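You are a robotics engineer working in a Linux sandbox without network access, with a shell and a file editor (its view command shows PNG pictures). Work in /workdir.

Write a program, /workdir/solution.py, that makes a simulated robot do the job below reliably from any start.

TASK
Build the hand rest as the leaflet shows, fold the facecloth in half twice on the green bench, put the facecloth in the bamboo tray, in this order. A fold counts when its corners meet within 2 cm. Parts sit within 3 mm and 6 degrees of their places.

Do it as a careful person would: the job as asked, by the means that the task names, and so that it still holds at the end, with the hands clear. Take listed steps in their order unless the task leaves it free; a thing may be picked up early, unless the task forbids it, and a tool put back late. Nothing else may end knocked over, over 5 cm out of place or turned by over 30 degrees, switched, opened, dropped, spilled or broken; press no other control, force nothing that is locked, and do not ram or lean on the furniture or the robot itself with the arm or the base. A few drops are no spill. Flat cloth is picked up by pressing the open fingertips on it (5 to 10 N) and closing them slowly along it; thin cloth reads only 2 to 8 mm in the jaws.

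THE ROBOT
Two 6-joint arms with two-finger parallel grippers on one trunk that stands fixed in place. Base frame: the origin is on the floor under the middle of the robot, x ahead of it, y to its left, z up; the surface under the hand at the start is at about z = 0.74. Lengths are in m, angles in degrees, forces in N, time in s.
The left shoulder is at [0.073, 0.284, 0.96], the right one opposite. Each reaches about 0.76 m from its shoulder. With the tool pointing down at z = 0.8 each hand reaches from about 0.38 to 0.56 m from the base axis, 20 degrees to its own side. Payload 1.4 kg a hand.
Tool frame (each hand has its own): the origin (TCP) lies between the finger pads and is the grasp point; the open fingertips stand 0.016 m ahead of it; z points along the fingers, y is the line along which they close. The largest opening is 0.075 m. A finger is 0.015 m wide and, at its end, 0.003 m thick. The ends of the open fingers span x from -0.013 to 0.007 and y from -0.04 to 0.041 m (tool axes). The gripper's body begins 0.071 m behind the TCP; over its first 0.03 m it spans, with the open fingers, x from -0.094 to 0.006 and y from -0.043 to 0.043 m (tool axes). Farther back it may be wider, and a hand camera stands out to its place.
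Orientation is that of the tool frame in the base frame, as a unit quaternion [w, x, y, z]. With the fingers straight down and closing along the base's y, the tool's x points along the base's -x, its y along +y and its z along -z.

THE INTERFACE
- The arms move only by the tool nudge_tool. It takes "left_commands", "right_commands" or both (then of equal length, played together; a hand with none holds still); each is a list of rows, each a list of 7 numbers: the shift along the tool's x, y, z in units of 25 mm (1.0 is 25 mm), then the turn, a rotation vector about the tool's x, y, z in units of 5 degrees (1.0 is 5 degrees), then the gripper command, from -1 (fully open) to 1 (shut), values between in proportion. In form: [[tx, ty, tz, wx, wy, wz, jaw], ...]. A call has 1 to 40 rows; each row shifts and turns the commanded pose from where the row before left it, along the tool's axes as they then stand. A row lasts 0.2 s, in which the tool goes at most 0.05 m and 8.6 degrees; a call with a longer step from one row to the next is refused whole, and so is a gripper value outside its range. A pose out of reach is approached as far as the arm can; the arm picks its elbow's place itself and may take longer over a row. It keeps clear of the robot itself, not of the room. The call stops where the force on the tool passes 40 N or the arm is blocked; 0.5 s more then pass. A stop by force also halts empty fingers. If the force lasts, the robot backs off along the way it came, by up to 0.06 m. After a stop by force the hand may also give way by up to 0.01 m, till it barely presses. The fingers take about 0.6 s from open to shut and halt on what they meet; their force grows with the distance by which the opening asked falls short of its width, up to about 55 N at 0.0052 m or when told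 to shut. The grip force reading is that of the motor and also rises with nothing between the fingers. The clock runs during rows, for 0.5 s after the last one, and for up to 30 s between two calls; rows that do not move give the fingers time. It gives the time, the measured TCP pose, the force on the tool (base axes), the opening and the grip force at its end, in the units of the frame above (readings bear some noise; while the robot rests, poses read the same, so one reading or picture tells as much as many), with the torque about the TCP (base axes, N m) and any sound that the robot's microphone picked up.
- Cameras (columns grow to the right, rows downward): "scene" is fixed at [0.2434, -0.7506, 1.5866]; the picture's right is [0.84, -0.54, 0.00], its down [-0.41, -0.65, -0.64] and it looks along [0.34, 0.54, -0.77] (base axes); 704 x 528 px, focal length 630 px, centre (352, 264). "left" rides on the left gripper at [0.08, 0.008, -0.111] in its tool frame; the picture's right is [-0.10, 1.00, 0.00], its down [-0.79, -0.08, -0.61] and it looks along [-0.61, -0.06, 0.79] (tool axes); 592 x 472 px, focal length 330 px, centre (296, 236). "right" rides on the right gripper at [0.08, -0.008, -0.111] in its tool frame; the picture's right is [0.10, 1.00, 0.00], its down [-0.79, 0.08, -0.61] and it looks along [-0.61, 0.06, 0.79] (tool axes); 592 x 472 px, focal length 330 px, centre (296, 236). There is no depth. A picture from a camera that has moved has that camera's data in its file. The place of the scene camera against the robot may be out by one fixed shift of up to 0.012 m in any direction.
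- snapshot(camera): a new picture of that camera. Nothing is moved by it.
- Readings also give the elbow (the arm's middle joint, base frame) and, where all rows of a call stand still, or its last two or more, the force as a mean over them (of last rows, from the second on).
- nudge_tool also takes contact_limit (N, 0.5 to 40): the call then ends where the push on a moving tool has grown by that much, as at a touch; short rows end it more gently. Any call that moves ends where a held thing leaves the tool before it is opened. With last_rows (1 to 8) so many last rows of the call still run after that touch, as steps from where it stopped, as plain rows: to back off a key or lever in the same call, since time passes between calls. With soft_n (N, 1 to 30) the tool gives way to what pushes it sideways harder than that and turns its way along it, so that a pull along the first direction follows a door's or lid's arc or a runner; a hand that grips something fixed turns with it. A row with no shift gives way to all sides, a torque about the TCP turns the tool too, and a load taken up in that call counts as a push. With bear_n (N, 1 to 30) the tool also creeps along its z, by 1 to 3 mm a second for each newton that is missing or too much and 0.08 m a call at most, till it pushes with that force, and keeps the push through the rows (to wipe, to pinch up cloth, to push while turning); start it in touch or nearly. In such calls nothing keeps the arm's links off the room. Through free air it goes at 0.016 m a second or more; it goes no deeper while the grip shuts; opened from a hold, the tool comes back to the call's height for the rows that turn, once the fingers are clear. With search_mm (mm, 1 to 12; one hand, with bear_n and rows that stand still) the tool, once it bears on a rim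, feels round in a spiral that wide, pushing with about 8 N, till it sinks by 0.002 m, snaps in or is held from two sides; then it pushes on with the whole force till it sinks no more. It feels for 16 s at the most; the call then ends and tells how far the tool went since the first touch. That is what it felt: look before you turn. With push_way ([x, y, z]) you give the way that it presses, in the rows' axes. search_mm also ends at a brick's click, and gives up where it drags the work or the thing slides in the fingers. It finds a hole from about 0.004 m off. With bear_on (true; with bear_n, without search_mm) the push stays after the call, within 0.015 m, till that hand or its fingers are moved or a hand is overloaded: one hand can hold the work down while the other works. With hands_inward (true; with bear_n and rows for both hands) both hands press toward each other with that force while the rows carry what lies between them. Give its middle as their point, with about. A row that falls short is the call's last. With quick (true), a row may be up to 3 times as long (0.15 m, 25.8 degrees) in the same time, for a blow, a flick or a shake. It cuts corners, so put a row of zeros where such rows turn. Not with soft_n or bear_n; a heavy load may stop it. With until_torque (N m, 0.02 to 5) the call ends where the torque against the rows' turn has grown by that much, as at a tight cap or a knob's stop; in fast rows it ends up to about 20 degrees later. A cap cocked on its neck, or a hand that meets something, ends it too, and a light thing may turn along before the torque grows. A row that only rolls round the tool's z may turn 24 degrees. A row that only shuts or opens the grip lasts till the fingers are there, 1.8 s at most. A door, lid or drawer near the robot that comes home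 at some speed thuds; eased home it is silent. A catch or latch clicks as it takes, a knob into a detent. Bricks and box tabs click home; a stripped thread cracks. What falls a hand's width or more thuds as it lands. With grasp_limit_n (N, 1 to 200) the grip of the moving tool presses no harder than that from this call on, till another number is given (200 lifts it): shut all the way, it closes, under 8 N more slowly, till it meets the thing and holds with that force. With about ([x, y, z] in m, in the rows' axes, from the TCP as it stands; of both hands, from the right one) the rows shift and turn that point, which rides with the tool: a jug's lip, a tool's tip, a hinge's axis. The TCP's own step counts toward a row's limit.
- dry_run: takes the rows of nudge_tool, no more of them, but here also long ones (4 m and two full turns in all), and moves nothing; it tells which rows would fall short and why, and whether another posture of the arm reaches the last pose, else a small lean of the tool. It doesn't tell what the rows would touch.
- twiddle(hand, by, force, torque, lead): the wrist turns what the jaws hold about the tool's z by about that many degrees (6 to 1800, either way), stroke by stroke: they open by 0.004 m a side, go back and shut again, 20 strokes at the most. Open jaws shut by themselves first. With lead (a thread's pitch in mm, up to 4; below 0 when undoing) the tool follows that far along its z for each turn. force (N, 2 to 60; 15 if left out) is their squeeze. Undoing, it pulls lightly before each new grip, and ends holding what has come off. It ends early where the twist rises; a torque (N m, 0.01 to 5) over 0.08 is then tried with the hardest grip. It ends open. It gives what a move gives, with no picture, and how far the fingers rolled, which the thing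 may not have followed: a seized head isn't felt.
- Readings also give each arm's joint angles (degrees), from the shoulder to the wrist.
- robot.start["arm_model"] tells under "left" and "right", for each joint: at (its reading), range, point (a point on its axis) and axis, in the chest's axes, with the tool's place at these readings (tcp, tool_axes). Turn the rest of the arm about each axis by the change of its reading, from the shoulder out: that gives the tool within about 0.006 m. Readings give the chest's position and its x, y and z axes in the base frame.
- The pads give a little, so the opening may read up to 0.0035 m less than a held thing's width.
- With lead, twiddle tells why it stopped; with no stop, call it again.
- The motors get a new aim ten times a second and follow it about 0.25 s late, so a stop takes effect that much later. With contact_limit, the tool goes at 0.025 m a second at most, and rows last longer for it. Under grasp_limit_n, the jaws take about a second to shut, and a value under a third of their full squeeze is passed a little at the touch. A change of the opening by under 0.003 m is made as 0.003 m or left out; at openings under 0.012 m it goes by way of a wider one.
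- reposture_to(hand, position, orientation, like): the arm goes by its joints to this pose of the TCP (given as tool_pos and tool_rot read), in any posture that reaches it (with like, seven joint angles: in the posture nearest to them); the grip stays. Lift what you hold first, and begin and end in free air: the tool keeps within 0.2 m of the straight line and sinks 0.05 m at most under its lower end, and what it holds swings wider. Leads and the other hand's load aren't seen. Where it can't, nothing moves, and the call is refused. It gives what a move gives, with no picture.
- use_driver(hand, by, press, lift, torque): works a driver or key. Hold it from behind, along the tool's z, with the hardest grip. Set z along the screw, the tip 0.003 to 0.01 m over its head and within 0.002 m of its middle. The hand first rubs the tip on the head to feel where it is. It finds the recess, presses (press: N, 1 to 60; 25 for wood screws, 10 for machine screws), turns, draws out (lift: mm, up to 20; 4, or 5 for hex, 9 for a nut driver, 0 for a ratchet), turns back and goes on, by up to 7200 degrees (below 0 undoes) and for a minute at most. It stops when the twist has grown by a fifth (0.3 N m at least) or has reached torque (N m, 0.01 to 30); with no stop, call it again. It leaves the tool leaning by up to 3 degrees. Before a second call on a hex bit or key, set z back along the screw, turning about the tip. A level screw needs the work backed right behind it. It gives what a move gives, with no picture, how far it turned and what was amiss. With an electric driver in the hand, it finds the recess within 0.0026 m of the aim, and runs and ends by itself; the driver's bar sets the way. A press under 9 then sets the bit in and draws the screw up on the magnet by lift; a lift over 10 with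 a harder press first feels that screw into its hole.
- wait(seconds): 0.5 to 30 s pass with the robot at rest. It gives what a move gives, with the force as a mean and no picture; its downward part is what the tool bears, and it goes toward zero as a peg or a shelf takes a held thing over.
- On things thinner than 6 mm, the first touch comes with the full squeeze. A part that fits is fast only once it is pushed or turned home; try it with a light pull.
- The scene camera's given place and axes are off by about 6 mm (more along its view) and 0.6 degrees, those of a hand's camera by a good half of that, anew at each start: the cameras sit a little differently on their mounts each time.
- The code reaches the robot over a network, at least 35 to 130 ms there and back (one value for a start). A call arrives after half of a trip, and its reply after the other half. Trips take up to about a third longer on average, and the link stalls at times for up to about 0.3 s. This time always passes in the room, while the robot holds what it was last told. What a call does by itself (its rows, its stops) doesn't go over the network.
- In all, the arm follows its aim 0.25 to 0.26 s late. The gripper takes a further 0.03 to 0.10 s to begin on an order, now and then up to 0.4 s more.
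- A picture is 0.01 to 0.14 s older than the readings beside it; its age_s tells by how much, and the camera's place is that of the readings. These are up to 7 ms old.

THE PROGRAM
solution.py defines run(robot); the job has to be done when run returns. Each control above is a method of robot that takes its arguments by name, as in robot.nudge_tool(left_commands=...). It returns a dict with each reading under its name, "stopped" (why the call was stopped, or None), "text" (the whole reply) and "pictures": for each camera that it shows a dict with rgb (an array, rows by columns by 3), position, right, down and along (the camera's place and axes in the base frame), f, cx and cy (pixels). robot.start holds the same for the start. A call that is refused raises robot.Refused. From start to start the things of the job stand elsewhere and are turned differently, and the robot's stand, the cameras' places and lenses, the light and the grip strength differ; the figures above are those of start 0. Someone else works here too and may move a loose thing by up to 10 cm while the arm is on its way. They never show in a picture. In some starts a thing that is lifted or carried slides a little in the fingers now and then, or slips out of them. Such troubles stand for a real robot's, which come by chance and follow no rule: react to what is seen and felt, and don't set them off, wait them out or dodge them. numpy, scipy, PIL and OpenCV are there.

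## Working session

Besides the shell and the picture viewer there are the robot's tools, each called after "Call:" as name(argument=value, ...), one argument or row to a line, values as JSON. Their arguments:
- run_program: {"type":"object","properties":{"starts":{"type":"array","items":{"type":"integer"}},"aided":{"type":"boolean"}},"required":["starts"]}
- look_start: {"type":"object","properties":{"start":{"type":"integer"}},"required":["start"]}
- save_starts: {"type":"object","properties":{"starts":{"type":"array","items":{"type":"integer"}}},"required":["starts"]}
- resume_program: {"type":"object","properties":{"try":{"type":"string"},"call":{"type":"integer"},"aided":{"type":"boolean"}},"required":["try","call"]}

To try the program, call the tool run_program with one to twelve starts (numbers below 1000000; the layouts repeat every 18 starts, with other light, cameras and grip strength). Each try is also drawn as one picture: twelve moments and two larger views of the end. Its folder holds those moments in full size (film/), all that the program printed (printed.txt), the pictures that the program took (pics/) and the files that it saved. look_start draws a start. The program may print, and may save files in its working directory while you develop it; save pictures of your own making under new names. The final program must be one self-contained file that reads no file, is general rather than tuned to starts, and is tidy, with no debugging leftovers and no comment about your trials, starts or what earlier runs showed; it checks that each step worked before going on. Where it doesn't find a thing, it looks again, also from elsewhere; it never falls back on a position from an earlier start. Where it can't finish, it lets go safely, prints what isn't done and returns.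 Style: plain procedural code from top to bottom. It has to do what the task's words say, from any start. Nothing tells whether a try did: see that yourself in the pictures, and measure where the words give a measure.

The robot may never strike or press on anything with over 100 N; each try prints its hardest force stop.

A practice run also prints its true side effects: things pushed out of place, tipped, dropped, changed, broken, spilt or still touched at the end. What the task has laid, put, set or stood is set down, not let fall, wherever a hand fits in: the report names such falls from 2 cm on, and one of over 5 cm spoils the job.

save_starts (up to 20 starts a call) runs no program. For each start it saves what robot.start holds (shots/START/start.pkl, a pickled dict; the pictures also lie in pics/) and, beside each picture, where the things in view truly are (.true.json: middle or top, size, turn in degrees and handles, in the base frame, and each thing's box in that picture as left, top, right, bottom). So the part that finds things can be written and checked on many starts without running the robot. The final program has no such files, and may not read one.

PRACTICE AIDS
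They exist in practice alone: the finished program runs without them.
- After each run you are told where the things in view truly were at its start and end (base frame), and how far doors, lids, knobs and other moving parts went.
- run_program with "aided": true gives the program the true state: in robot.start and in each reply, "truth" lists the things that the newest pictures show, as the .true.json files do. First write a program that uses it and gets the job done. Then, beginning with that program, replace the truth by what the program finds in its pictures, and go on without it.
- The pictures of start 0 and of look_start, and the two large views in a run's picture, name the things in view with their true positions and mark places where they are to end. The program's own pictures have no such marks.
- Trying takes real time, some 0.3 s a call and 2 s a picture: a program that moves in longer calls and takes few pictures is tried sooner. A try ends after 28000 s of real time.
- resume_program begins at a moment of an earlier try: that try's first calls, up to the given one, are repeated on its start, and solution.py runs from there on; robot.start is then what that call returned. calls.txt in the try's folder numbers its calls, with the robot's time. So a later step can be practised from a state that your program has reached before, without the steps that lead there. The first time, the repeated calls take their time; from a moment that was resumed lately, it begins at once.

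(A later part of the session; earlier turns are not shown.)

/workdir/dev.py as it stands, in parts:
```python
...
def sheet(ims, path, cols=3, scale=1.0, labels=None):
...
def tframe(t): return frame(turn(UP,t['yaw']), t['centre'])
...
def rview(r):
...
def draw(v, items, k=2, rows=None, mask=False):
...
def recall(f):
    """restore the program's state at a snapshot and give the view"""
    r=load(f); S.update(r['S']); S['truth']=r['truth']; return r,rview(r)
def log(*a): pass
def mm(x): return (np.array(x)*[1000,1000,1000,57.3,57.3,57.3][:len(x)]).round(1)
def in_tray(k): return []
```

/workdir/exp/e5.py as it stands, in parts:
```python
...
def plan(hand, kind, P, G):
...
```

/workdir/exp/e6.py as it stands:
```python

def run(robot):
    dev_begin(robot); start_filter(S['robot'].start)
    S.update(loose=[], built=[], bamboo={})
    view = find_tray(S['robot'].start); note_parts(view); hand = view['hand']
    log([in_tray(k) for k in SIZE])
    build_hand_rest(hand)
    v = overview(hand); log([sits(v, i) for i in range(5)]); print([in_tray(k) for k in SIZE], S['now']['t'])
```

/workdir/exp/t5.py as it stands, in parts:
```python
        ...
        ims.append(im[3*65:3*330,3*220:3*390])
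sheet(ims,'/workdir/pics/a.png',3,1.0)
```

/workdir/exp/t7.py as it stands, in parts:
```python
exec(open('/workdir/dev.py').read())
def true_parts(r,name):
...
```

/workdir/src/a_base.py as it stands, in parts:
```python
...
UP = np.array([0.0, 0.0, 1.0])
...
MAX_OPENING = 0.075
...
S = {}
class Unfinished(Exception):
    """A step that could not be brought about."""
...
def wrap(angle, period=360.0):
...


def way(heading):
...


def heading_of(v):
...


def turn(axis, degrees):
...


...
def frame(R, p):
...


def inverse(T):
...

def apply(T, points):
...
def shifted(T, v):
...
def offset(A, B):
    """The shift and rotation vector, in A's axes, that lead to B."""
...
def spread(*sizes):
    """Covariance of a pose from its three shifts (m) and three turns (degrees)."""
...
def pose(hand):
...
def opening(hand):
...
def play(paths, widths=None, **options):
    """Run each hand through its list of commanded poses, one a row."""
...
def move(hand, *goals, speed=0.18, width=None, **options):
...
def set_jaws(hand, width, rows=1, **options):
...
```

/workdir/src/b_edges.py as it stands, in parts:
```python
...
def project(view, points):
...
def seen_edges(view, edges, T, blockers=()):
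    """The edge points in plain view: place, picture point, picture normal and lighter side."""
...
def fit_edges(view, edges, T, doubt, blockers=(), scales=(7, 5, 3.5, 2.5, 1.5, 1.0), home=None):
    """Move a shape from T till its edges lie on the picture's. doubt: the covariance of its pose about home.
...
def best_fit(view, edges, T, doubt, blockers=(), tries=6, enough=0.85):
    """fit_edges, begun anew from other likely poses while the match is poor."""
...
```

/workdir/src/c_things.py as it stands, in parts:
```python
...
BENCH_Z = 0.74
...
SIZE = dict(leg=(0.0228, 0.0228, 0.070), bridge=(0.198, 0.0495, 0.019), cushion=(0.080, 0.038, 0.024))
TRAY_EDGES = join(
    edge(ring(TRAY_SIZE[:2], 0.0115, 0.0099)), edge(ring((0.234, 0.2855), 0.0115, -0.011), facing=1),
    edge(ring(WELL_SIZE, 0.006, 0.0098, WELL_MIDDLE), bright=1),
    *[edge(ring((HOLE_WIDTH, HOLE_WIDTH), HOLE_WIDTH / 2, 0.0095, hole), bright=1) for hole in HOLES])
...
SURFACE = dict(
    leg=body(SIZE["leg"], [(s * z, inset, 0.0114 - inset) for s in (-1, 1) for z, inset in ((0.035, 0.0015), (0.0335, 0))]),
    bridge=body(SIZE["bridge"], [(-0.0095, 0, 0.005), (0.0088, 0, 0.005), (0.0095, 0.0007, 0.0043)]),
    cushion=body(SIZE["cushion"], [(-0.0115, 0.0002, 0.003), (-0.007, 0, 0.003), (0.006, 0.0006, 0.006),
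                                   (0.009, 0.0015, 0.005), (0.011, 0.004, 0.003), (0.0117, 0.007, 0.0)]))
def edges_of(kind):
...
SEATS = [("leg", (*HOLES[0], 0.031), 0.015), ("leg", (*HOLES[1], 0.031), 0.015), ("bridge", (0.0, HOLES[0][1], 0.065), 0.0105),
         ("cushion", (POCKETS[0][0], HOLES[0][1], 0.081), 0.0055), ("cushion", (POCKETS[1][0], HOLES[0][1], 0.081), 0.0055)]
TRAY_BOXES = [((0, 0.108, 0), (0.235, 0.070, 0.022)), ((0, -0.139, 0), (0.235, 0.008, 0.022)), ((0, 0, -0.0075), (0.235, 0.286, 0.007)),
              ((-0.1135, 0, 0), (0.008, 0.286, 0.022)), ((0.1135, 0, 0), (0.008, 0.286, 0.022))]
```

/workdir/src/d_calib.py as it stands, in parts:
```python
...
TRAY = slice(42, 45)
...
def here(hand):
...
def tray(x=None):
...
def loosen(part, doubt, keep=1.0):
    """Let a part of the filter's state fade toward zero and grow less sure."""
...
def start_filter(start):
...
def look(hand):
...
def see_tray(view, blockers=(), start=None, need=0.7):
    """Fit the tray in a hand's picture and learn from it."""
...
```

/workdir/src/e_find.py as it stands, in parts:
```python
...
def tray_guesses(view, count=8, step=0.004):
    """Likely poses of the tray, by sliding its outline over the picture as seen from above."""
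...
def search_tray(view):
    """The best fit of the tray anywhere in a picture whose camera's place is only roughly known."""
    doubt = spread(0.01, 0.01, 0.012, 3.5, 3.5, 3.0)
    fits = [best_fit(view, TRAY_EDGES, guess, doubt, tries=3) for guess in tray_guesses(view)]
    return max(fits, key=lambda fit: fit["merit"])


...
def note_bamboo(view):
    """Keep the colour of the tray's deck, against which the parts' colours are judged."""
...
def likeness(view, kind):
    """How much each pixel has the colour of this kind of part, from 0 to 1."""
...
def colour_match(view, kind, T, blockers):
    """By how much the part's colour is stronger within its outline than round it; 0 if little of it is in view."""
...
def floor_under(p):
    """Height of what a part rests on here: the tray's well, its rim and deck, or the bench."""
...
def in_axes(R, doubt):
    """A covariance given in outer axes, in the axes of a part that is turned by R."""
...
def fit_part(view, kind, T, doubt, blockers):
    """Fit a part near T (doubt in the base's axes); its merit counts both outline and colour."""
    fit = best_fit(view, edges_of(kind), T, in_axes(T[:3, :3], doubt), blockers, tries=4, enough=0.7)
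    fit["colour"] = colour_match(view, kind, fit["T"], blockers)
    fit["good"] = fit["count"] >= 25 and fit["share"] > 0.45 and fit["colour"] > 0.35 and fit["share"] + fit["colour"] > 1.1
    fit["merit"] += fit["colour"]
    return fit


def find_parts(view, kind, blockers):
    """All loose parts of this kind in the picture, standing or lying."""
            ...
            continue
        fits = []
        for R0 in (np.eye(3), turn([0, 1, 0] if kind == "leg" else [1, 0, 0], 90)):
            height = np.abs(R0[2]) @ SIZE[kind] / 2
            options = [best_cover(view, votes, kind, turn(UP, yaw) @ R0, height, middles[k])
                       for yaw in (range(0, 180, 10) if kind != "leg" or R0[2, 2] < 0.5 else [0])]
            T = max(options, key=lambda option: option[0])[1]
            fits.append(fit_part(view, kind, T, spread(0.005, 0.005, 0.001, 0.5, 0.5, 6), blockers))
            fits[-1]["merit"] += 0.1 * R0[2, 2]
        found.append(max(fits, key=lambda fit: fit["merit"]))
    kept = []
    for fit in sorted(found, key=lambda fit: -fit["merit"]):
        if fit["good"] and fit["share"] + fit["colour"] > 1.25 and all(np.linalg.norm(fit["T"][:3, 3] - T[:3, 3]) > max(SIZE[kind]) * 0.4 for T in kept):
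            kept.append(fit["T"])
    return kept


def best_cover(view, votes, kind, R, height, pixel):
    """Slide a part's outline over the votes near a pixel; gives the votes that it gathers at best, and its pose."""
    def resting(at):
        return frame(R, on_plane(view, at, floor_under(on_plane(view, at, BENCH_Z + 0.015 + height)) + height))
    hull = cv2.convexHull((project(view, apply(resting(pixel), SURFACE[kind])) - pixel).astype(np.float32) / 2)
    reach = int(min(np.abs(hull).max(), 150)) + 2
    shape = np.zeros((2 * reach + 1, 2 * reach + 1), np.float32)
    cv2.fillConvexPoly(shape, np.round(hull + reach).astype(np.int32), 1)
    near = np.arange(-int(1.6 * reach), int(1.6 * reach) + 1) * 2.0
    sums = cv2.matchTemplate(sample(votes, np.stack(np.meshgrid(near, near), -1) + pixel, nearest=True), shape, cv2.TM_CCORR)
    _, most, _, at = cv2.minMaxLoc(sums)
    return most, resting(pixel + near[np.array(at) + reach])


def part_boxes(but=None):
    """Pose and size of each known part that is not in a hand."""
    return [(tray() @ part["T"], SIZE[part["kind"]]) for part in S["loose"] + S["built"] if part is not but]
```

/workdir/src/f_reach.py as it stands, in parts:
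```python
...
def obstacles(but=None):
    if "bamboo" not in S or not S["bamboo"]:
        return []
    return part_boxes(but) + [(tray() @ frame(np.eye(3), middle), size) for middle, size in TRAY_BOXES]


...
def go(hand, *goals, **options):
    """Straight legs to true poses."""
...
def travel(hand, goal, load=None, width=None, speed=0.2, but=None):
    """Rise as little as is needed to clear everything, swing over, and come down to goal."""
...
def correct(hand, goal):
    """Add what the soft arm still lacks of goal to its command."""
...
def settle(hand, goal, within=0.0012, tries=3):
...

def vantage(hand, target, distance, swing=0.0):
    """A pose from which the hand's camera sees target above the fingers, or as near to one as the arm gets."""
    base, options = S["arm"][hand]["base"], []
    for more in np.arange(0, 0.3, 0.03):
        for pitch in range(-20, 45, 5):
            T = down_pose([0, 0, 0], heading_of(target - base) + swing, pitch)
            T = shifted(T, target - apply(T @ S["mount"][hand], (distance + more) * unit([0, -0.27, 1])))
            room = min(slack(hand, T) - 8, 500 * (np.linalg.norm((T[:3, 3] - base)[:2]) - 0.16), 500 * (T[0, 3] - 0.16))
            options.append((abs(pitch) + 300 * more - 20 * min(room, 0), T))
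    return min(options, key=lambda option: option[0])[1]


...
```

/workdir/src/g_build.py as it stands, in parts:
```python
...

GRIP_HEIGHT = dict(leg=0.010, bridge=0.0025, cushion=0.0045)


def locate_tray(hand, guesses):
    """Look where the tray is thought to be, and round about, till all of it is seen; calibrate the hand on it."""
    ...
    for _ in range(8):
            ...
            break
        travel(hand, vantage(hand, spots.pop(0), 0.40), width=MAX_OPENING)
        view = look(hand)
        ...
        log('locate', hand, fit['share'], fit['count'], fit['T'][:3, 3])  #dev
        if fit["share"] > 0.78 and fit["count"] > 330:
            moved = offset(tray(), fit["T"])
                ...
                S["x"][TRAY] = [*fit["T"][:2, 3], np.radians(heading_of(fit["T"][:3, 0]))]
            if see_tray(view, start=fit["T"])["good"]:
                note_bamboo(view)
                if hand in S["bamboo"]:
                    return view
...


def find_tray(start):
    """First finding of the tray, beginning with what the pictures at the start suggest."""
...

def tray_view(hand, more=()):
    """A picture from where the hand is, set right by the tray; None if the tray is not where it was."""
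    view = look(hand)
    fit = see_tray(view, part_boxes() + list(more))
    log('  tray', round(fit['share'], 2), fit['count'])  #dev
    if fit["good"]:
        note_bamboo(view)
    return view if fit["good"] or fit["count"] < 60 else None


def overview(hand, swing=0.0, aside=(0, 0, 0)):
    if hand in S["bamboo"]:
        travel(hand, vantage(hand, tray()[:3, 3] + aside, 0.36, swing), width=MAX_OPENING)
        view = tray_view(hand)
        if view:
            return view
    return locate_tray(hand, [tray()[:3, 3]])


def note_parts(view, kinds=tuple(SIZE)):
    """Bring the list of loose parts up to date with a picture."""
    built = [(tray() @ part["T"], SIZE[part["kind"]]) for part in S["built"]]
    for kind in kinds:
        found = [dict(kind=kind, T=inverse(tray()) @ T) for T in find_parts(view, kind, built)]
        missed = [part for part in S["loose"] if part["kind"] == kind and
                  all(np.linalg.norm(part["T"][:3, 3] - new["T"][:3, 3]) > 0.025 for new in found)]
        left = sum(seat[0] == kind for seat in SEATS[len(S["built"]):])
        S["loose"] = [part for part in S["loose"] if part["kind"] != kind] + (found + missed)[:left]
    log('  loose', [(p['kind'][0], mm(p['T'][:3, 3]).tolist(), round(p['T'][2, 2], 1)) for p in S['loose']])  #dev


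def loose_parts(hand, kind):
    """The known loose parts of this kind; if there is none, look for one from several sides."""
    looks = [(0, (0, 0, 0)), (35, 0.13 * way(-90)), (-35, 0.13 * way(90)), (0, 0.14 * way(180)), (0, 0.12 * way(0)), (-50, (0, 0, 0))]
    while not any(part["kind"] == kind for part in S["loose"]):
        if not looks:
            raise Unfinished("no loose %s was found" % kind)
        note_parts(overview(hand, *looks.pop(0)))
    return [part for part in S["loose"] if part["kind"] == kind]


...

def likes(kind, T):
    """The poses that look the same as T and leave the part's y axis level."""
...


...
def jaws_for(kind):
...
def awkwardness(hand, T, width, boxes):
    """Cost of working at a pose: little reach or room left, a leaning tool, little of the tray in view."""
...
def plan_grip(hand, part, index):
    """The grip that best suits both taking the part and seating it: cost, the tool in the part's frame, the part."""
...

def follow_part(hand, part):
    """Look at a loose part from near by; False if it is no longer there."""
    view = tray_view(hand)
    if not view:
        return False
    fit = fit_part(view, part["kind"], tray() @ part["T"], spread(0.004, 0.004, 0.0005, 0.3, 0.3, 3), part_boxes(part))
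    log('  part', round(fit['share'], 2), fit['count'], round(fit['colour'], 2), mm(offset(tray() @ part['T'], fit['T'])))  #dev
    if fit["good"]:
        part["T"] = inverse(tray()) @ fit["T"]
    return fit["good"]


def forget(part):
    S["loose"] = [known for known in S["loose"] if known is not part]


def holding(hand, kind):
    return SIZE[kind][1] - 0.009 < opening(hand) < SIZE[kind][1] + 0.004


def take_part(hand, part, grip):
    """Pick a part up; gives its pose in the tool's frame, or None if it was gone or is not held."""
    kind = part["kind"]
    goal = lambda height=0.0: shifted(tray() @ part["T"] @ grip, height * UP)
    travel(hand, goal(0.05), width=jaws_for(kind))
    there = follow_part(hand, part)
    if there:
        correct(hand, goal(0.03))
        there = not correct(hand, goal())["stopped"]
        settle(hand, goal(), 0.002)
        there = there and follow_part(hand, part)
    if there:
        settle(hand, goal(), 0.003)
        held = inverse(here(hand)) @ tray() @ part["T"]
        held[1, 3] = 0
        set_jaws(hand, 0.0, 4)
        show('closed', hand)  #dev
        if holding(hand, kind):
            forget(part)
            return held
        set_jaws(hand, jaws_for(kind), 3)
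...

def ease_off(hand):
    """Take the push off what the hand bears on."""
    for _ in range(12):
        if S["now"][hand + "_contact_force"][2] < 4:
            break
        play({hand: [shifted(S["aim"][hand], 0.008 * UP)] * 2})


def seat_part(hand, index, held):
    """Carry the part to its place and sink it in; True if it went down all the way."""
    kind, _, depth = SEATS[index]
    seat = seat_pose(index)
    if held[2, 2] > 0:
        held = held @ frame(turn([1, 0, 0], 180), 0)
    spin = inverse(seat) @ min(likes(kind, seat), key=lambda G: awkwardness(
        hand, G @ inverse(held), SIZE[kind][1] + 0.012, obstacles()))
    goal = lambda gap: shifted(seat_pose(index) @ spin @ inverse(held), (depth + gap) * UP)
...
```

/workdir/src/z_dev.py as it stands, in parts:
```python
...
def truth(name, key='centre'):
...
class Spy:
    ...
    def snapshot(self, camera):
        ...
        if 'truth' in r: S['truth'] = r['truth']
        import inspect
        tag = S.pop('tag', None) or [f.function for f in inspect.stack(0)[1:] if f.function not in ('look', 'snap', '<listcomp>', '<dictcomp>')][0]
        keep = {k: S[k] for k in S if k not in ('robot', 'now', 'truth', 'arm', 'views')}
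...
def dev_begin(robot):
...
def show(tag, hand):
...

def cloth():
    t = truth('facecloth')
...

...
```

```bash
cd /workdir && python3 - <<'E'
p='/workdir/src/g_build.py'; s=open(p).read()
head=s[:s.index('def tray_view')]
new='''def tray_view(hand, more=()):
    """A picture from where the hand is, set right by the tray; None if the tray is not where it was."""
    view = look(hand)
    fit = see_tray(view, part_boxes() + list(more))
    log('  tray', round(fit['share'], 2), fit['count'])  #dev
    return view if fit["good"] or fit["count"] < 60 else None


def overview(hand, swing=0.0, aside=(0, 0, 0), distance=0.36, more=()):
    if hand in S["bamboo"]:
        travel(hand, vantage(hand, tray()[:3, 3] + aside, distance, swing), width=MAX_OPENING)
        view = tray_view(hand, more)
        if view:
            return view
    return locate_tray(hand, [tray()[:3, 3]])


def note_parts(view):
    """Bring the list of loose parts up to date with a picture."""
    built = [(tray() @ part["T"], SIZE[part["kind"]]) for part in S["built"].values()]
    for kind in SIZE:
        found = [dict(kind=kind, T=inverse(tray()) @ T) for T in find_parts(view, kind, built)]
        missed = [part for part in S["loose"] if part["kind"] == kind and
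                  all(np.linalg.norm(part["T"][:3, 3] - new["T"][:3, 3]) > 0.035 for new in found)]
        left = sum(seat[0] == kind for index, seat in enumerate(SEATS) if index not in S["built"])
        S["loose"] = [part for part in S["loose"] if part["kind"] != kind] + (found + missed)[:left]
    log('  loose', [(p['kind'][0], mm(p['T'][:3, 3]).tolist(), round(float(p['T'][2, 2]), 1)) for p in S['loose']])  #dev


def loose_parts(hand, kind):
    """The known loose parts of this kind; if there is none, look for one from several sides."""
    looks = [(0, (0, 0, 0)), (35, 0.13 * way(-90)), (-35, 0.13 * way(90)), (0, 0.14 * way(180)), (0, 0.12 * way(0)), (-50, (0, 0, 0))]
    while not any(part["kind"] == kind for part in S["loose"]):
        if not looks:
            raise Unfinished("no loose %s was found" % kind)
        note_parts(overview(hand, *looks.pop(0)))
    return [part for part in S["loose"] if part["kind"] == kind]


def seat_pose(index):
    """Where a part is to sit; a cushion's place goes by the bridge as it was last seen."""
    kind, middle, _ = SEATS[index]
    if kind == "cushion" and BRIDGE in S["built"]:
        return tray() @ S["built"][BRIDGE]["T"] @ frame(np.eye(3), np.subtract(middle, SEATS[BRIDGE][1]))
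    return tray() @ frame(np.eye(3), middle)


'''
mid=s[s.index('def likes'):s.index('def follow_part')]
tail='''def follow_part(hand, part):
    """Look at a loose part from near by; False if it is no longer there."""
    view = tray_view(hand)
    if not view:
        return False
    doubt = spread(0.003, 0.003, 0.002, 2, 2, 3) if part.get("perched") else spread(0.004, 0.004, 0.0005, 0.3, 0.3, 3)
    fit = fit_part(view, part["kind"], tray() @ part["T"], doubt, part_boxes(part))
    log('  part', round(fit['share'], 2), fit['count'], round(fit['colour'], 2), mm(offset(tray() @ part['T'], fit['T'])), off_truth(part['kind'], fit['T']))  #dev
    if fit["good"]:
        part["T"] = inverse(tray()) @ fit["T"]
    return fit["good"]


def forget(part):
    S["loose"] = [known for known in S["loose"] if known is not part]


def holding(hand, kind):
    return SIZE[kind][1] - 0.009 < opening(hand) < SIZE[kind][1] + 0.004


def take_part(hand, part, grip):
    """Pick a part up; gives its pose in the tool's frame, or None if it was gone or is not held."""
    kind = part["kind"]
    goal = lambda height=0.0: shifted(tray() @ part["T"] @ grip, height * UP)
    travel(hand, goal(0.05), width=jaws_for(kind))
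    there = follow_part(hand, part)
    if there:
        correct(hand, goal(0.03))
        there = not correct(hand, goal())["stopped"]
        settle(hand, goal(), 0.002)
        there = there and follow_part(hand, part)
    forget(part)
    if there:
        settle(hand, goal(), 0.003)
        held = inverse(here(hand)) @ tray() @ part["T"]
        squared = Rotation.from_rotvec(np.cross(held[:3, :3] @ grip[:3, 1], [0, 1, 0])).as_matrix()
        set_jaws(hand, 0.0, 4)
        show('closed', hand)  #dev
        if holding(hand, kind):
            return frame(squared @ held[:3, :3], held[:3, 3] * [1, 0, 1])
        set_jaws(hand, jaws_for(kind), 3)
    go(hand, shifted(here(hand), 0.06 * UP), speed=0.1)
    return None


def in_hand(view, kind, held):
    """How the part lies in the fingers, and whether it has slid from where it was held."""
    tool, R = view["tool"], view["tool"][:3, :3]
    T = tool @ held
    near = fit_edges(view, edges_of(kind), T, in_axes(held[:3, :3], spread(0.001, 0.0003, 0.001, 0.3, 0.7, 0.3)), scales=(2.5, 1.5, 1.0))
    far = best_fit(view, edges_of(kind), T, in_axes(held[:3, :3], spread(0.007, 0.0003, 0.007, 0.3, 8, 0.3)), tries=10, enough=0.95)
    worth = [fit["share"] + colour_match(view, kind, fit["T"], []) for fit in (near, far)]
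    slid = near["share"] < 0.8 and far["share"] > 0.6 and worth[1] > worth[0] + 0.12
    log('  hand', [(round(f['share'], 2), f['count'], round(w, 2), mm(np.kron(np.eye(2), held[:3, :3]) @ offset(T, f['T']))[[0, 2, 4]].tolist()) for f, w in zip((near, far), worth)], 'SLID' * int(slid), off_truth(kind, (far if slid else near)['T']))  #dev
    return inverse(tool) @ (far if slid else near)["T"], slid


def see_bridge(view, blockers):
    """Bring the seated bridge's pose up to date, for it has some play on its legs."""
    bridge, seat = S["built"][BRIDGE], seat_pose(BRIDGE)
    fit = best_fit(view, edges_of("bridge"), tray() @ bridge["T"], spread(0.001, 0.001, 0.0005, 0.2, 0.2, 0.4), blockers + part_boxes(bridge))
    log('  bridge', round(fit['share'], 2), fit['count'], mm(offset(seat, fit['T'])), off_truth('bridge', fit['T']))  #dev
    if fit["share"] > 0.6 and fit["count"] > 30 and np.linalg.norm(offset(seat, fit["T"])[:3]) < 0.005:
        bridge["T"] = inverse(tray()) @ fit["T"]


def seat_part(hand, index, held):
    """Carry the part to its place and sink it in."""
    kind, _, depth = SEATS[index]
    if held[2, 2] > 0:
        held = held @ frame(turn([1, 0, 0], 180), 0)
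    spin = inverse(seat_pose(index)) @ min(likes(kind, seat_pose(index)), key=lambda G: awkwardness(
        hand, G @ inverse(held), SIZE[kind][1] + 0.012, obstacles()))
    taken = held
    goal = lambda gap: shifted(seat_pose(index) @ spin @ inverse(held), (depth + gap) * UP)
    travel(hand, goal(0.016), apply(held, SURFACE[kind][::3]), speed=0.13)
    for attempt in range(4):
        for gap in (0.011, 0.007, 0.004):
            if not holding(hand, kind):
                return
            view = tray_view(hand, [(here(hand) @ held, SIZE[kind])])
            if not view:
                view = locate_tray(hand, [tray()[:3, 3]], apply(held, SURFACE[kind][::3]))
                travel(hand, goal(0.016), apply(held, SURFACE[kind][::3]), speed=0.13)
                continue
            held, slid = in_hand(view, kind, taken)
            taken = held if slid else taken
            if kind == "cushion":
                see_bridge(view, [(view["tool"] @ held, SIZE[kind])])
            correct(hand, goal(gap))
        for _ in range(4):
            if np.linalg.norm((here(hand) @ held)[:2, 3] - seat_pose(index)[:2, 3]) > 0.0007:
                correct(hand, goal(0.003))
        log('  over', mm(offset(seat_pose(index) @ spin, here(hand) @ held)))  #dev
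        if attempt % 2 == 0:
            move(hand, shifted(S["aim"][hand], -(depth + 0.022) * UP), speed=0.03)
        else:
            play({hand: [S["aim"][hand]] * 5}, bear_n=12, search_mm=4, push_way=list(map(float, -pose(hand)[2, :3])))
        high = (here(hand) @ held)[2, 3] - seat_pose(index)[2, 3]
        show('pressed', hand); log('  high', round(high * 1000, 1), mm(offset(seat_pose(index) @ spin, here(hand) @ held)))  #dev
        ease_off(hand)
        show('eased', hand)  #dev
        if high < max(0.25 * depth, 0.002) or attempt == 3:
            return
        rise(hand, depth + 0.012 - high)


def misfit(view, index):
    """By how much the part's outline lies off its place in the picture (None if little of it is seen), and its pose."""
    kind, seat = SEATS[index][0], seat_pose(index)
    others = [(shifted(B, -0.0015 * UP), size) for B, size in part_boxes() if np.linalg.norm(B[:3, 3] - seat[:3, 3]) > 0.01]
    others += [(tray() @ frame(np.eye(3), TRAY_BOXES[0][0]), TRAY_BOXES[0][1])]
    fit = fit_part(view, kind, seat, spread(0.003, 0.003, 0.003, 2.5, 2.5, 2), others)
    X, u, across, _ = seen_edges(view, edges_of(kind), fit["T"], others)
    if len(X) < 30:
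        return None, fit["T"]
    shift = ((u - project(view, apply(seat @ inverse(fit["T"]), X))) * across).sum(1)
    off = np.percentile(np.abs(shift) * np.linalg.norm(X - view["T"][:3, 3], axis=1) / view["f"], 90)
    log('  sits', index, round(fit['share'], 2), fit['count'], round(fit['colour'], 2), mm(offset(seat, fit['T'])), 'off', round(off * 1000, 1), in_tray(kind))  #dev
    return off if fit["share"] > 0.6 and (fit["colour"] > 0.2 or fit["share"] > 0.8) else np.inf, fit["T"]


def inspect(hand, indices):
    """Look at these parts from the side of the rest; one that two pictures show out of place counts as loose again."""
    seat = seat_pose(BRIDGE)
    swing = wrap(heading_of(seat[:3, 1]) - heading_of(seat[:3, 3] - S["arm"][hand]["base"]), 180)
    swing = float(np.clip(swing, -45, 45))
    doubted = {index: [] for index in indices}
    for turned in (swing, 0.4 * swing - 25 * np.sign(swing or 1), 0.7 * swing):
        view = overview(hand, turned, 0.8 * (seat[:3, 3] - tray()[:3, 3]), 0.28)
        if max(S["built"]) > BRIDGE:
            see_bridge(view, [])
        for index in list(doubted):
            off, T = misfit(view, index)
            if off is not None:
                doubted[index].append((off, T))
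                if off < 0.0022:
                    del doubted[index]
        if all(len(sightings) >= 2 for sightings in doubted.values()):
            break
    for index, sightings in doubted.items():
        if sightings:
            off, T = min(sightings, key=lambda sighting: sighting[0])
            part = S["built"].pop(index)
            if np.isfinite(off):
                S["loose"].append(dict(part, T=inverse(tray()) @ T, perched=True))
    return view


def build_hand_rest(hand):
    for _ in range(14):
        missing = [index for index in range(len(SEATS)) if index not in S["built"]]
        if not missing:
            return
        index, kind = missing[0], SEATS[missing[0]][0]
        parts = loose_parts(hand, kind)
        parts = [part for part in parts if part.get("perched")] or parts
        cost, grip, part = min((plan_grip(hand, part, index) for part in parts), key=lambda plan: plan[0])
        log('=====', index, kind, hand, round(cost), mm(part['T'][:3, 3]), 'lean', np.degrees(np.arccos(min(1, -grip[2, 2]))).round())  #dev
        held = take_part(hand, part, grip)
        if held is not None:
            seat_part(hand, index, held)
            S["built"][index] = dict(kind=kind, T=inverse(tray()) @ seat_pose(index))
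            set_jaws(hand, SIZE[kind][1] + 0.014, 3)
            rise(hand, 0.05)
            loosen(TRAY, np.diag([0.001, 0.001, 0.007]) ** 2)
            inspect(hand, [k for k in S["built"] if SEATS[k][0] == kind])
        if index not in S["built"] and not any(part.get("perched") for part in S["loose"]):
            note_parts(overview(hand))
    raise Unfinished("the hand rest is not complete")
'''
head=head.replace('GRIP_HEIGHT = dict(leg=0.010, bridge=0.0025, cushion=0.0045)','GRIP_HEIGHT = dict(leg=0.010, bridge=0.0025, cushion=0.0045)\nBRIDGE = 2')
head=head.replace('def locate_tray(hand, guesses):','def locate_tray(hand, guesses, load=None):').replace('travel(hand, vantage(hand, spots.pop(0), 0.40), width=MAX_OPENING)','travel(hand, vantage(hand, spots.pop(0), 0.40), load, MAX_OPENING if load is None else None)')
head=head.replace('''        if fit["share"] > 0.78 and fit["count"] > 330:''','''        if fit["share"] > 0.78 and fit["count"] > (250 if S["built"] else 330):''')
head=head.replace('''if see_tray(view, start=fit["T"])["good"]:
                note_bamboo(view)
''','''if see_tray(view, part_boxes(), fit["T"])["good"]:
                if hand not in S["bamboo"]:
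                    note_bamboo(view)
''')
open(p,'w').write(head+new+mid+tail)

p='/workdir/src/e_find.py'; s=open(p).read()
s=s.replace('''for part in S["loose"] + S["built"] if part is not but]''','''for part in S["loose"] + list(S["built"].values()) if part is not but]''')
s=s.replace('''    fits = [best_fit(view, TRAY_EDGES, guess, doubt, tries=3) for guess in tray_guesses(view)]
''','''    fits = [best_fit(view, TRAY_EDGES, guess, doubt, [(guess @ part["T"], np.add(SIZE[part["kind"]], 0.01)) for part in S["built"].values()], 3)
            for guess in tray_guesses(view)]
''')
s=s.replace('''    fit = best_fit(view, edges_of(kind), T, in_axes(T[:3, :3], doubt), blockers, tries=4, enough=0.7)''','''    fit = best_fit(view, edges_of(kind), T, in_axes(T[:3, :3], doubt), blockers, tries=5, enough=0.85)''')
s=s.replace('''fits[-1]["merit"] += 0.1 * R0[2, 2]''','''fits[-1]["merit"] += 0.25 * R0[2, 2]''')
open(p,'w').write(s)

p='/workdir/src/f_reach.py'; s=open(p).read()
s=s.replace('''def vantage(''','''def ease_off(hand):
    """Take the push off what the hand bears on: a stop on touch sets its command to where it is."""
    for _ in range(3):
        if move(hand, shifted(S["aim"][hand], -0.008 * UP), speed=0.02, contact_limit=0.5)["stopped"]:
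            break


def rise(hand, height, speed=0.08):
    """Lift straight up by at least about this much."""
    top = pose(hand)[2, 3] + height
    for _ in range(4):
        if pose(hand)[2, 3] > top - 0.006 or move(hand, shifted(S["aim"][hand], (top - pose(hand)[2, 3]) * UP), speed=speed)["stopped"]:
            break


def vantage(''')
s=s.replace('''    if "bamboo" not in S or not S["bamboo"]:''','''    if not S["bamboo"]:''')
open(p,'w').write(s)

p='/workdir/src/z_dev.py'; s=open(p).read()
s=s.replace('''def cloth():''','''def off_truth(kind, T):
    t = truth('bamboo tray')
    if not t or not truth(kind): return ''
    mine = apply(inverse(tray()), T[:3, 3])
    return 'err ' + str(mm(min((mine - apply(inverse(tframe(t[0])), p['centre']) for p in truth(kind)), key=np.linalg.norm)))

def cloth():''')
open(p,'w').write(s)
open('/workdir/exp/e6.py','w').write('''
def run(robot):
    dev_begin(robot); start_filter(S['robot'].start)
    S.update(loose=[], built={}, bamboo={})
    view = find_tray(S['robot'].start); note_parts(view); hand = view['hand']
    log([in_tray(k) for k in SIZE])
    build_hand_rest(hand)
    print([in_tray(k) for k in SIZE], S['now']['t'])
''')
p='/workdir/dev.py'; s=open(p).read()
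s=s.replace("S['truth']=r['truth']; return r,rview(r)","S['truth']=r['truth']\n    if isinstance(S.get('built'),list): S['built']=dict(enumerate(S['built']))\n    return r,rview(r)")
s+="def off_truth(*a): return ''\ndef show(*a): pass\nS.update(loose=[],built={},bamboo={})\n"
open(p,'w').write(s)
E
sed -i 's/import inspect$/import inspect as _inspect/; s/in inspect.stack(0)/in _inspect.stack(0)/' src/z_dev.py
cat > exp/t8.py <<'E'
exec(open('/workdir/dev.py').read())
def log(*a): print(*a)
for d in sorted(glob.glob('/workdir/runs/008_*')):
    f=sorted(glob.glob(d+'/snap_*.pkl'))[0]
    r,v=recall(f); S['loose']=[]
    fit=search_tray(v); loosen(TRAY,np.eye(3),0.0); S['x'][TRAY]=[*fit['T'][:2,3],np.radians(heading_of(fit['T'][:3,0]))]
    see_tray(v,start=fit['T']); note_bamboo(v); print(d[-8:],end=''); note_parts(v)
E
python3 exp/t8.py; ./build.sh exp/e6.py
```

```text
8_start1  loose [('l', [-49.4, -115.4, 30.8], 1.0), ('l', [40.1, -115.5, 30.6], 1.0), ('b', [-0.0, 24.8, 6.1], 1.0), ('c', [-55.7, -51.9, 7.3], 1.0), ('c', [210.7, -236.5, 0.9], 1.0)]
_start12  loose [('l', [-49.4, -115.5, 30.7], 1.0), ('l', [41.0, -115.0, 30.8], 1.0), ('b', [0.2, 25.4, 5.0], 1.0), ('c', [-55.9, -51.8, 7.5], 1.0), ('c', [69.8, -51.3, 8.4], 1.0)]
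_start13  loose [('l', [46.0, -121.3, 31.2], 1.0), ('l', [-46.9, -120.7, 31.4], 1.0), ('b', [0.3, 22.8, 5.7], 1.0), ('c', [62.2, -56.4, 8.8], 1.0), ('c', [12.7, 337.3, 1.2], 1.0)]
_start14  loose [('l', [39.6, -116.0, 30.5], 1.0), ('l', [-50.0, -115.6, 30.7], 1.0), ('b', [0.1, 24.3, 5.8], 1.0), ('c', [55.9, -52.2, 7.3], 1.0), ('c', [-65.9, -51.3, 8.1], 1.0)]
_start15  loose [('l', [39.4, -115.4, 30.9], 1.0), ('l', [-50.4, -115.7, 30.8], 1.0), ('b', [0.1, 24.8, 6.0], 1.0), ('c', [56.1, -51.0, 7.2], 1.0), ('c', [-66.3, -50.9, 7.9], 1.0)]
_start16  loose [('l', [-49.3, -115.4, 30.7], 1.0), ('l', [41.4, -114.1, 30.8], 1.0), ('b', [-0.2, 24.8, 5.7], 1.0), ('c', [-56.1, -51.9, 7.7], 1.0), ('c', [57.0, -51.9, 7.9], 1.0)]
_start17  loose [('l', [40.9, -115.3, 30.5], 1.0), ('l', [-49.3, -115.7, 30.5], 1.0), ('b', [-0.0, 24.9, 5.6], 1.0), ('c', [57.2, -51.8, 7.9], 1.0), ('c', [-56.1, -51.8, 7.7], 1.0)]
8_start2  loose [('l', [-49.2, -116.3, 30.6], 1.0), ('l', [40.5, -116.1, 30.5], 1.0), ('b', [-0.0, 24.7, 6.0], 1.0), ('c', [57.6, -52.0, 7.6], 1.0), ('c', [-56.8, -51.8, 7.9], 1.0)]
8_start3  loose [('l', [39.4, -115.9, 30.4], 1.0), ('l', [-50.0, -116.8, 30.7], 1.0), ('b', [0.3, 24.6, 6.1], 1.0), ('c', [55.9, -52.4, 7.3], 1.0), ('c', [-65.7, -52.3, 7.9], 1.0)]
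8_start5  loose [('l', [-49.0, -115.2, 31.2], 1.0), ('l', [40.6, -115.1, 30.9], 1.0), ('b', [0.3, 25.2, 5.5], 1.0), ('c', [66.2, -51.1, 8.1], 1.0), ('c', [-55.8, -50.5, 7.2], 1.0)]
8_start6  loose [('l', [39.7, -115.6, 30.7], 1.0), ('b', [-0.0, 24.5, 5.6], 1.0), ('c', [57.3, -52.0, 7.5], 1.0), ('c', [-56.7, -51.9, 7.7], 1.0)]
8_start8  loose [('l', [-50.3, -115.0, 30.9], 1.0), ('l', [39.2, -114.5, 31.1], 1.0), ('b', [0.4, 25.1, 5.7], 1.0), ('c', [-57.0, -51.3, 7.6], 1.0), ('c', [56.7, -48.6, 7.9], 1.0)]
```

```bash
cd /workdir && cat > exp/t8.py <<'E'
exec(open('/workdir/dev.py').read())
ims=[]
for n in (14,1,12,13,6,5):
    d=f'/workdir/runs/008_start{n}'
    f=sorted(glob.glob(d+'/snap_*.pkl'))[0]
    r,v=recall(f); S['loose']=[]
    fit=search_tray(v); loosen(TRAY,np.eye(3),0.0); S['x'][TRAY]=[*fit['T'][:2,3],np.radians(heading_of(fit['T'][:3,0]))]
    see_tray(v,start=fit['T']); note_bamboo(v); note_parts(v)
    im=draw(v,[(edges_of(p['kind']),tray()@p['T']) for p in S['loose']],k=2)
    c=project(v,apply(tray(),[0,-0.05,0]))*2
    x0,y0=int(max(c[0]-250,0)),int(max(c[1]-200,0))
    ims.append(im[y0:y0+400,x0:x0+500])
sheet(ims,'/workdir/pics/a.png',3,1.0)
E
python3 exp/t8.py
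```

```text
(no output)
```

View /workdir/pics/a.png

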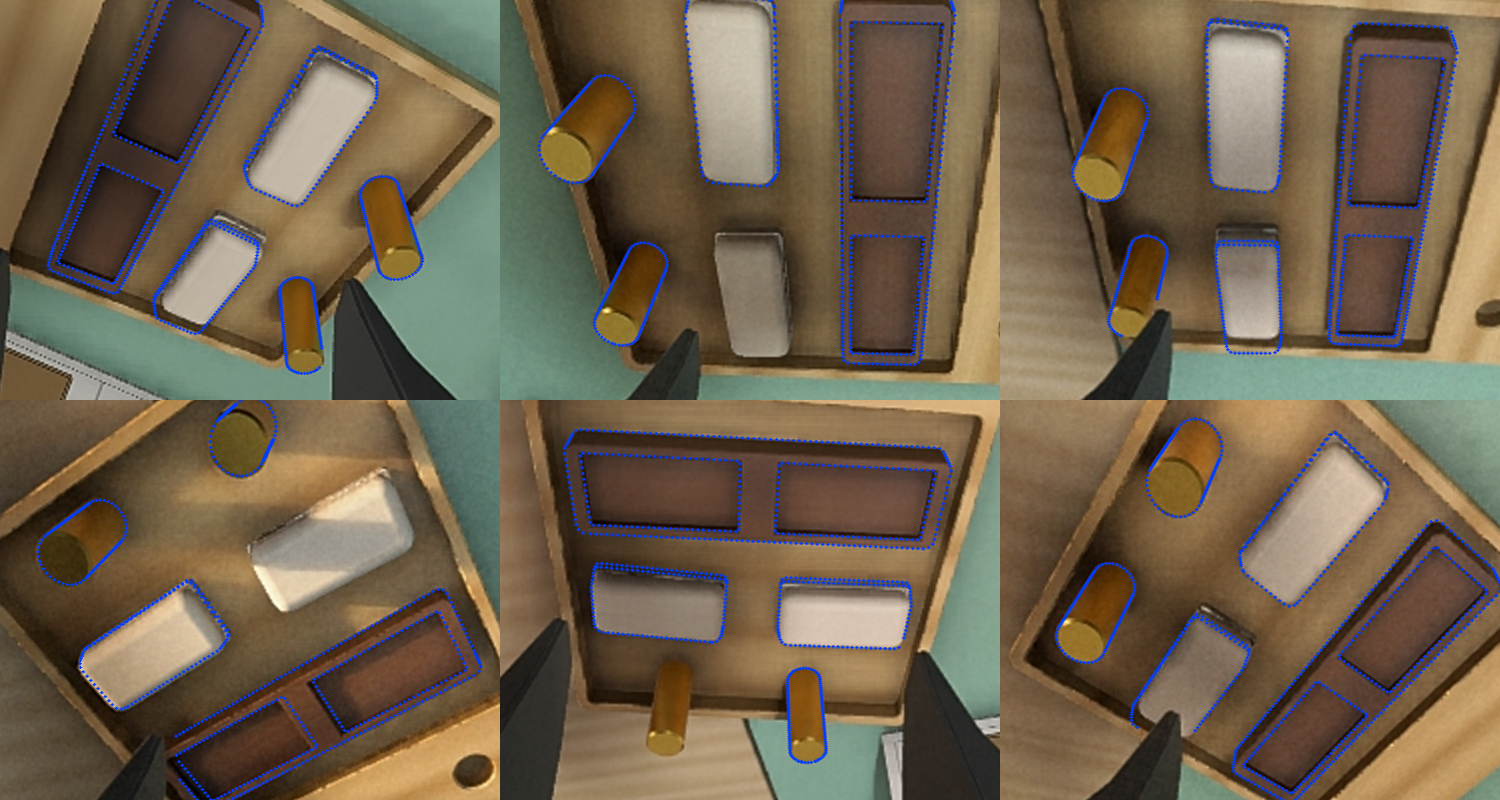

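```bash
cd /workdir && python3 - <<'E'
p='/workdir/src/e_find.py'; s=open(p).read()
s=s.replace('''    hull = cv2.convexHull((project(view, apply(resting(pixel), SURFACE[kind])) - pixel).astype(np.float32) / 2)''','''    coloured = SURFACE[kind][(SURFACE[kind] @ R[2] > 0) | (kind != "cushion")]
    hull = cv2.convexHull((project(view, apply(resting(pixel), coloured)) - pixel).astype(np.float32) / 2)''')
s=s.replace('''        found.append(max(fits, key=lambda fit: fit["merit"]))
''','''        found.append(max(fits, key=lambda fit: fit["merit"]))
        found[-1]["merit"] += 0.4 * (floor_under(found[-1]["T"][:3, 3]) > BENCH_Z)
        log('   cand', kind, [(round(f['share'], 2), round(f['colour'], 2), f['count'], mm(apply(inverse(tray()), f['T'][:3, 3])).tolist()) for f in fits]) if S.get('verbose') else 0  #dev
''')
open(p,'w').write(s)
E
cat > exp/t8.py <<'E'
exec(open('/workdir/dev.py').read())
ims=[]
def log(*a): print(*a)
for n in (14,1,12,13,6,5):
    d=f'/workdir/runs/008_start{n}'
    f=sorted(glob.glob(d+'/snap_*.pkl'))[0]
    r,v=recall(f); S['loose']=[]; S['verbose']=n in (1,13,6)
    fit=search_tray(v); loosen(TRAY,np.eye(3),0.0); S['x'][TRAY]=[*fit['T'][:2,3],np.radians(heading_of(fit['T'][:3,0]))]
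    see_tray(v,start=fit['T']); note_bamboo(v); print(n); note_parts(v)
    if S['verbose']: ims+= [v['rgb'][:330]]+[(likeness(v,k)*255).astype(np.uint8)[:330] for k in ('leg','cushion')]
sheet(ims,'/workdir/pics/a.png',3,0.7)
E
python3 exp/t8.py
```

```text
14
  loose [('l', [39.6, -116.0, 30.5], 1.0), ('l', [-50.0, -115.6, 30.7], 1.0), ('b', [0.1, 24.3, 5.8], 1.0), ('c', [-56.8, -51.9, 7.8], 1.0), ('c', [56.0, -52.1, 7.5], 1.0)]
1
   cand leg [(0.93, 0.95, 103, [-49.4, -115.4, 30.8]), (0.55, 0.85, 104, [-32.0, -132.3, 7.5])]
   cand leg [(0.88, 0.96, 103, [40.1, -115.5, 30.6]), (0.71, 0.96, 105, [59.8, -126.6, 6.9])]
   cand bridge [(0.85, 1.0, 334, [-0.0, 24.8, 6.1]), (0.3, 0.42, 334, [18.6, 29.2, 20.7])]
   cand cushion [(0.87, 1.0, 125, [-55.7, -51.9, 7.3]), (0.43, 0.72, 88, [-64.8, -48.7, 15.3])]
   cand cushion [(0.69, 0.89, 125, [65.4, -53.3, 7.9]), (0.51, 0.71, 88, [46.5, -51.4, 14.9])]
   cand cushion [(0.72, 0.96, 59, [207.0, -234.2, 1.6]), (0.3, 0.63, 105, [175.4, -221.0, 7.9])]
  loose [('l', [-49.4, -115.4, 30.8], 1.0), ('l', [40.1, -115.5, 30.6], 1.0), ('b', [-0.0, 24.8, 6.1], 1.0), ('c', [-55.7, -51.9, 7.3], 1.0), ('c', [65.4, -53.3, 7.9], 1.0)]
12
  loose [('l', [-49.4, -115.5, 30.7], 1.0), ('l', [41.0, -115.0, 30.8], 1.0), ('b', [0.2, 25.4, 5.0], 1.0), ('c', [-56.0, -51.8, 7.6], 1.0), ('c', [69.6, -51.3, 8.5], 1.0)]
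13
   cand leg [(0.87, 1.0, 103, [46.0, -121.3, 31.2]), (0.62, 0.84, 104, [69.6, -118.9, 7.5])]
   cand leg [(0.81, 0.93, 103, [-46.9, -120.7, 31.4]), (0.48, 0.41, 61, [-51.1, -139.5, 22.4])]
   cand leg [(0.53, -0.01, 85, [-103.9, 74.6, 46.1]), (0.61, -0.01, 79, [-105.1, 97.0, 22.3])]
   cand leg [(0.31, 0.08, 103, [-53.0, 66.7, 30.8]), (0.62, 0.02, 103, [-58.8, 58.9, 6.9])]
   cand bridge [(0.83, 0.91, 316, [0.3, 22.8, 5.7]), (0.84, 0.22, 152, [6.4, 18.7, 20.8])]
   cand cushion [(0.76, 0.81, 113, [-55.0, -55.9, 8.8]), (0.69, 0.45, 91, [-55.5, -53.4, 15.1])]
   cand cushion [(0.79, 0.94, 125, [62.1, -56.5, 8.9]), (0.58, 0.69, 88, [55.8, -57.5, 15.3])]
   cand cushion [(0.76, 0.87, 81, [12.8, 337.2, 1.3]), (0.62, 0.59, 60, [14.3, 310.1, 8.4])]
   cand cushion [(0.34, 0.0, 35, [-88.6, -141.5, 23.0]), (0.0, 0.0, 7, [-63.2, -159.2, 9.0])]
  loose [('l', [46.0, -121.3, 31.2], 1.0), ('l', [-46.9, -120.7, 31.4], 1.0), ('b', [0.3, 22.8, 5.7], 1.0), ('c', [62.1, -56.5, 8.9], 1.0), ('c', [-55.0, -55.9, 8.8], 1.0)]
6
   cand leg [(0.89, 0.9, 104, [39.7, -115.6, 30.7]), (0.56, 0.15, 103, [16.1, -128.9, 7.6])]
   cand bridge [(0.89, 0.99, 334, [-0.0, 24.5, 5.6]), (0.83, 0.97, 175, [-0.6, 32.0, 21.6])]
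   cand cushion [(0.85, 0.96, 113, [57.3, -51.9, 7.7]), (0.77, 0.95, 87, [56.9, -46.8, 15.4])]
   cand cushion [(0.92, 0.76, 116, [-56.7, -51.9, 7.8]), (0.81, 0.78, 92, [-55.9, -47.3, 15.0])]
   cand cushion [(0.84, 0.0, 37, [130.7, -186.7, 1.0]), (0.84, 0.83, 34, [119.5, -174.4, 8.0])]
  loose [('l', [39.7, -115.6, 30.7], 1.0), ('b', [-0.0, 24.5, 5.6], 1.0), ('c', [57.3, -51.9, 7.7], 1.0), ('c', [-56.7, -51.9, 7.8], 1.0)]
5
  loose [('l', [-49.0, -115.2, 31.2], 1.0), ('l', [40.6, -115.1, 30.9], 1.0), ('b', [0.3, 25.2, 5.5], 1.0), ('c', [65.8, -51.0, 8.3], 1.0), ('c', [-55.9, -50.5, 7.3], 1.0)]
```

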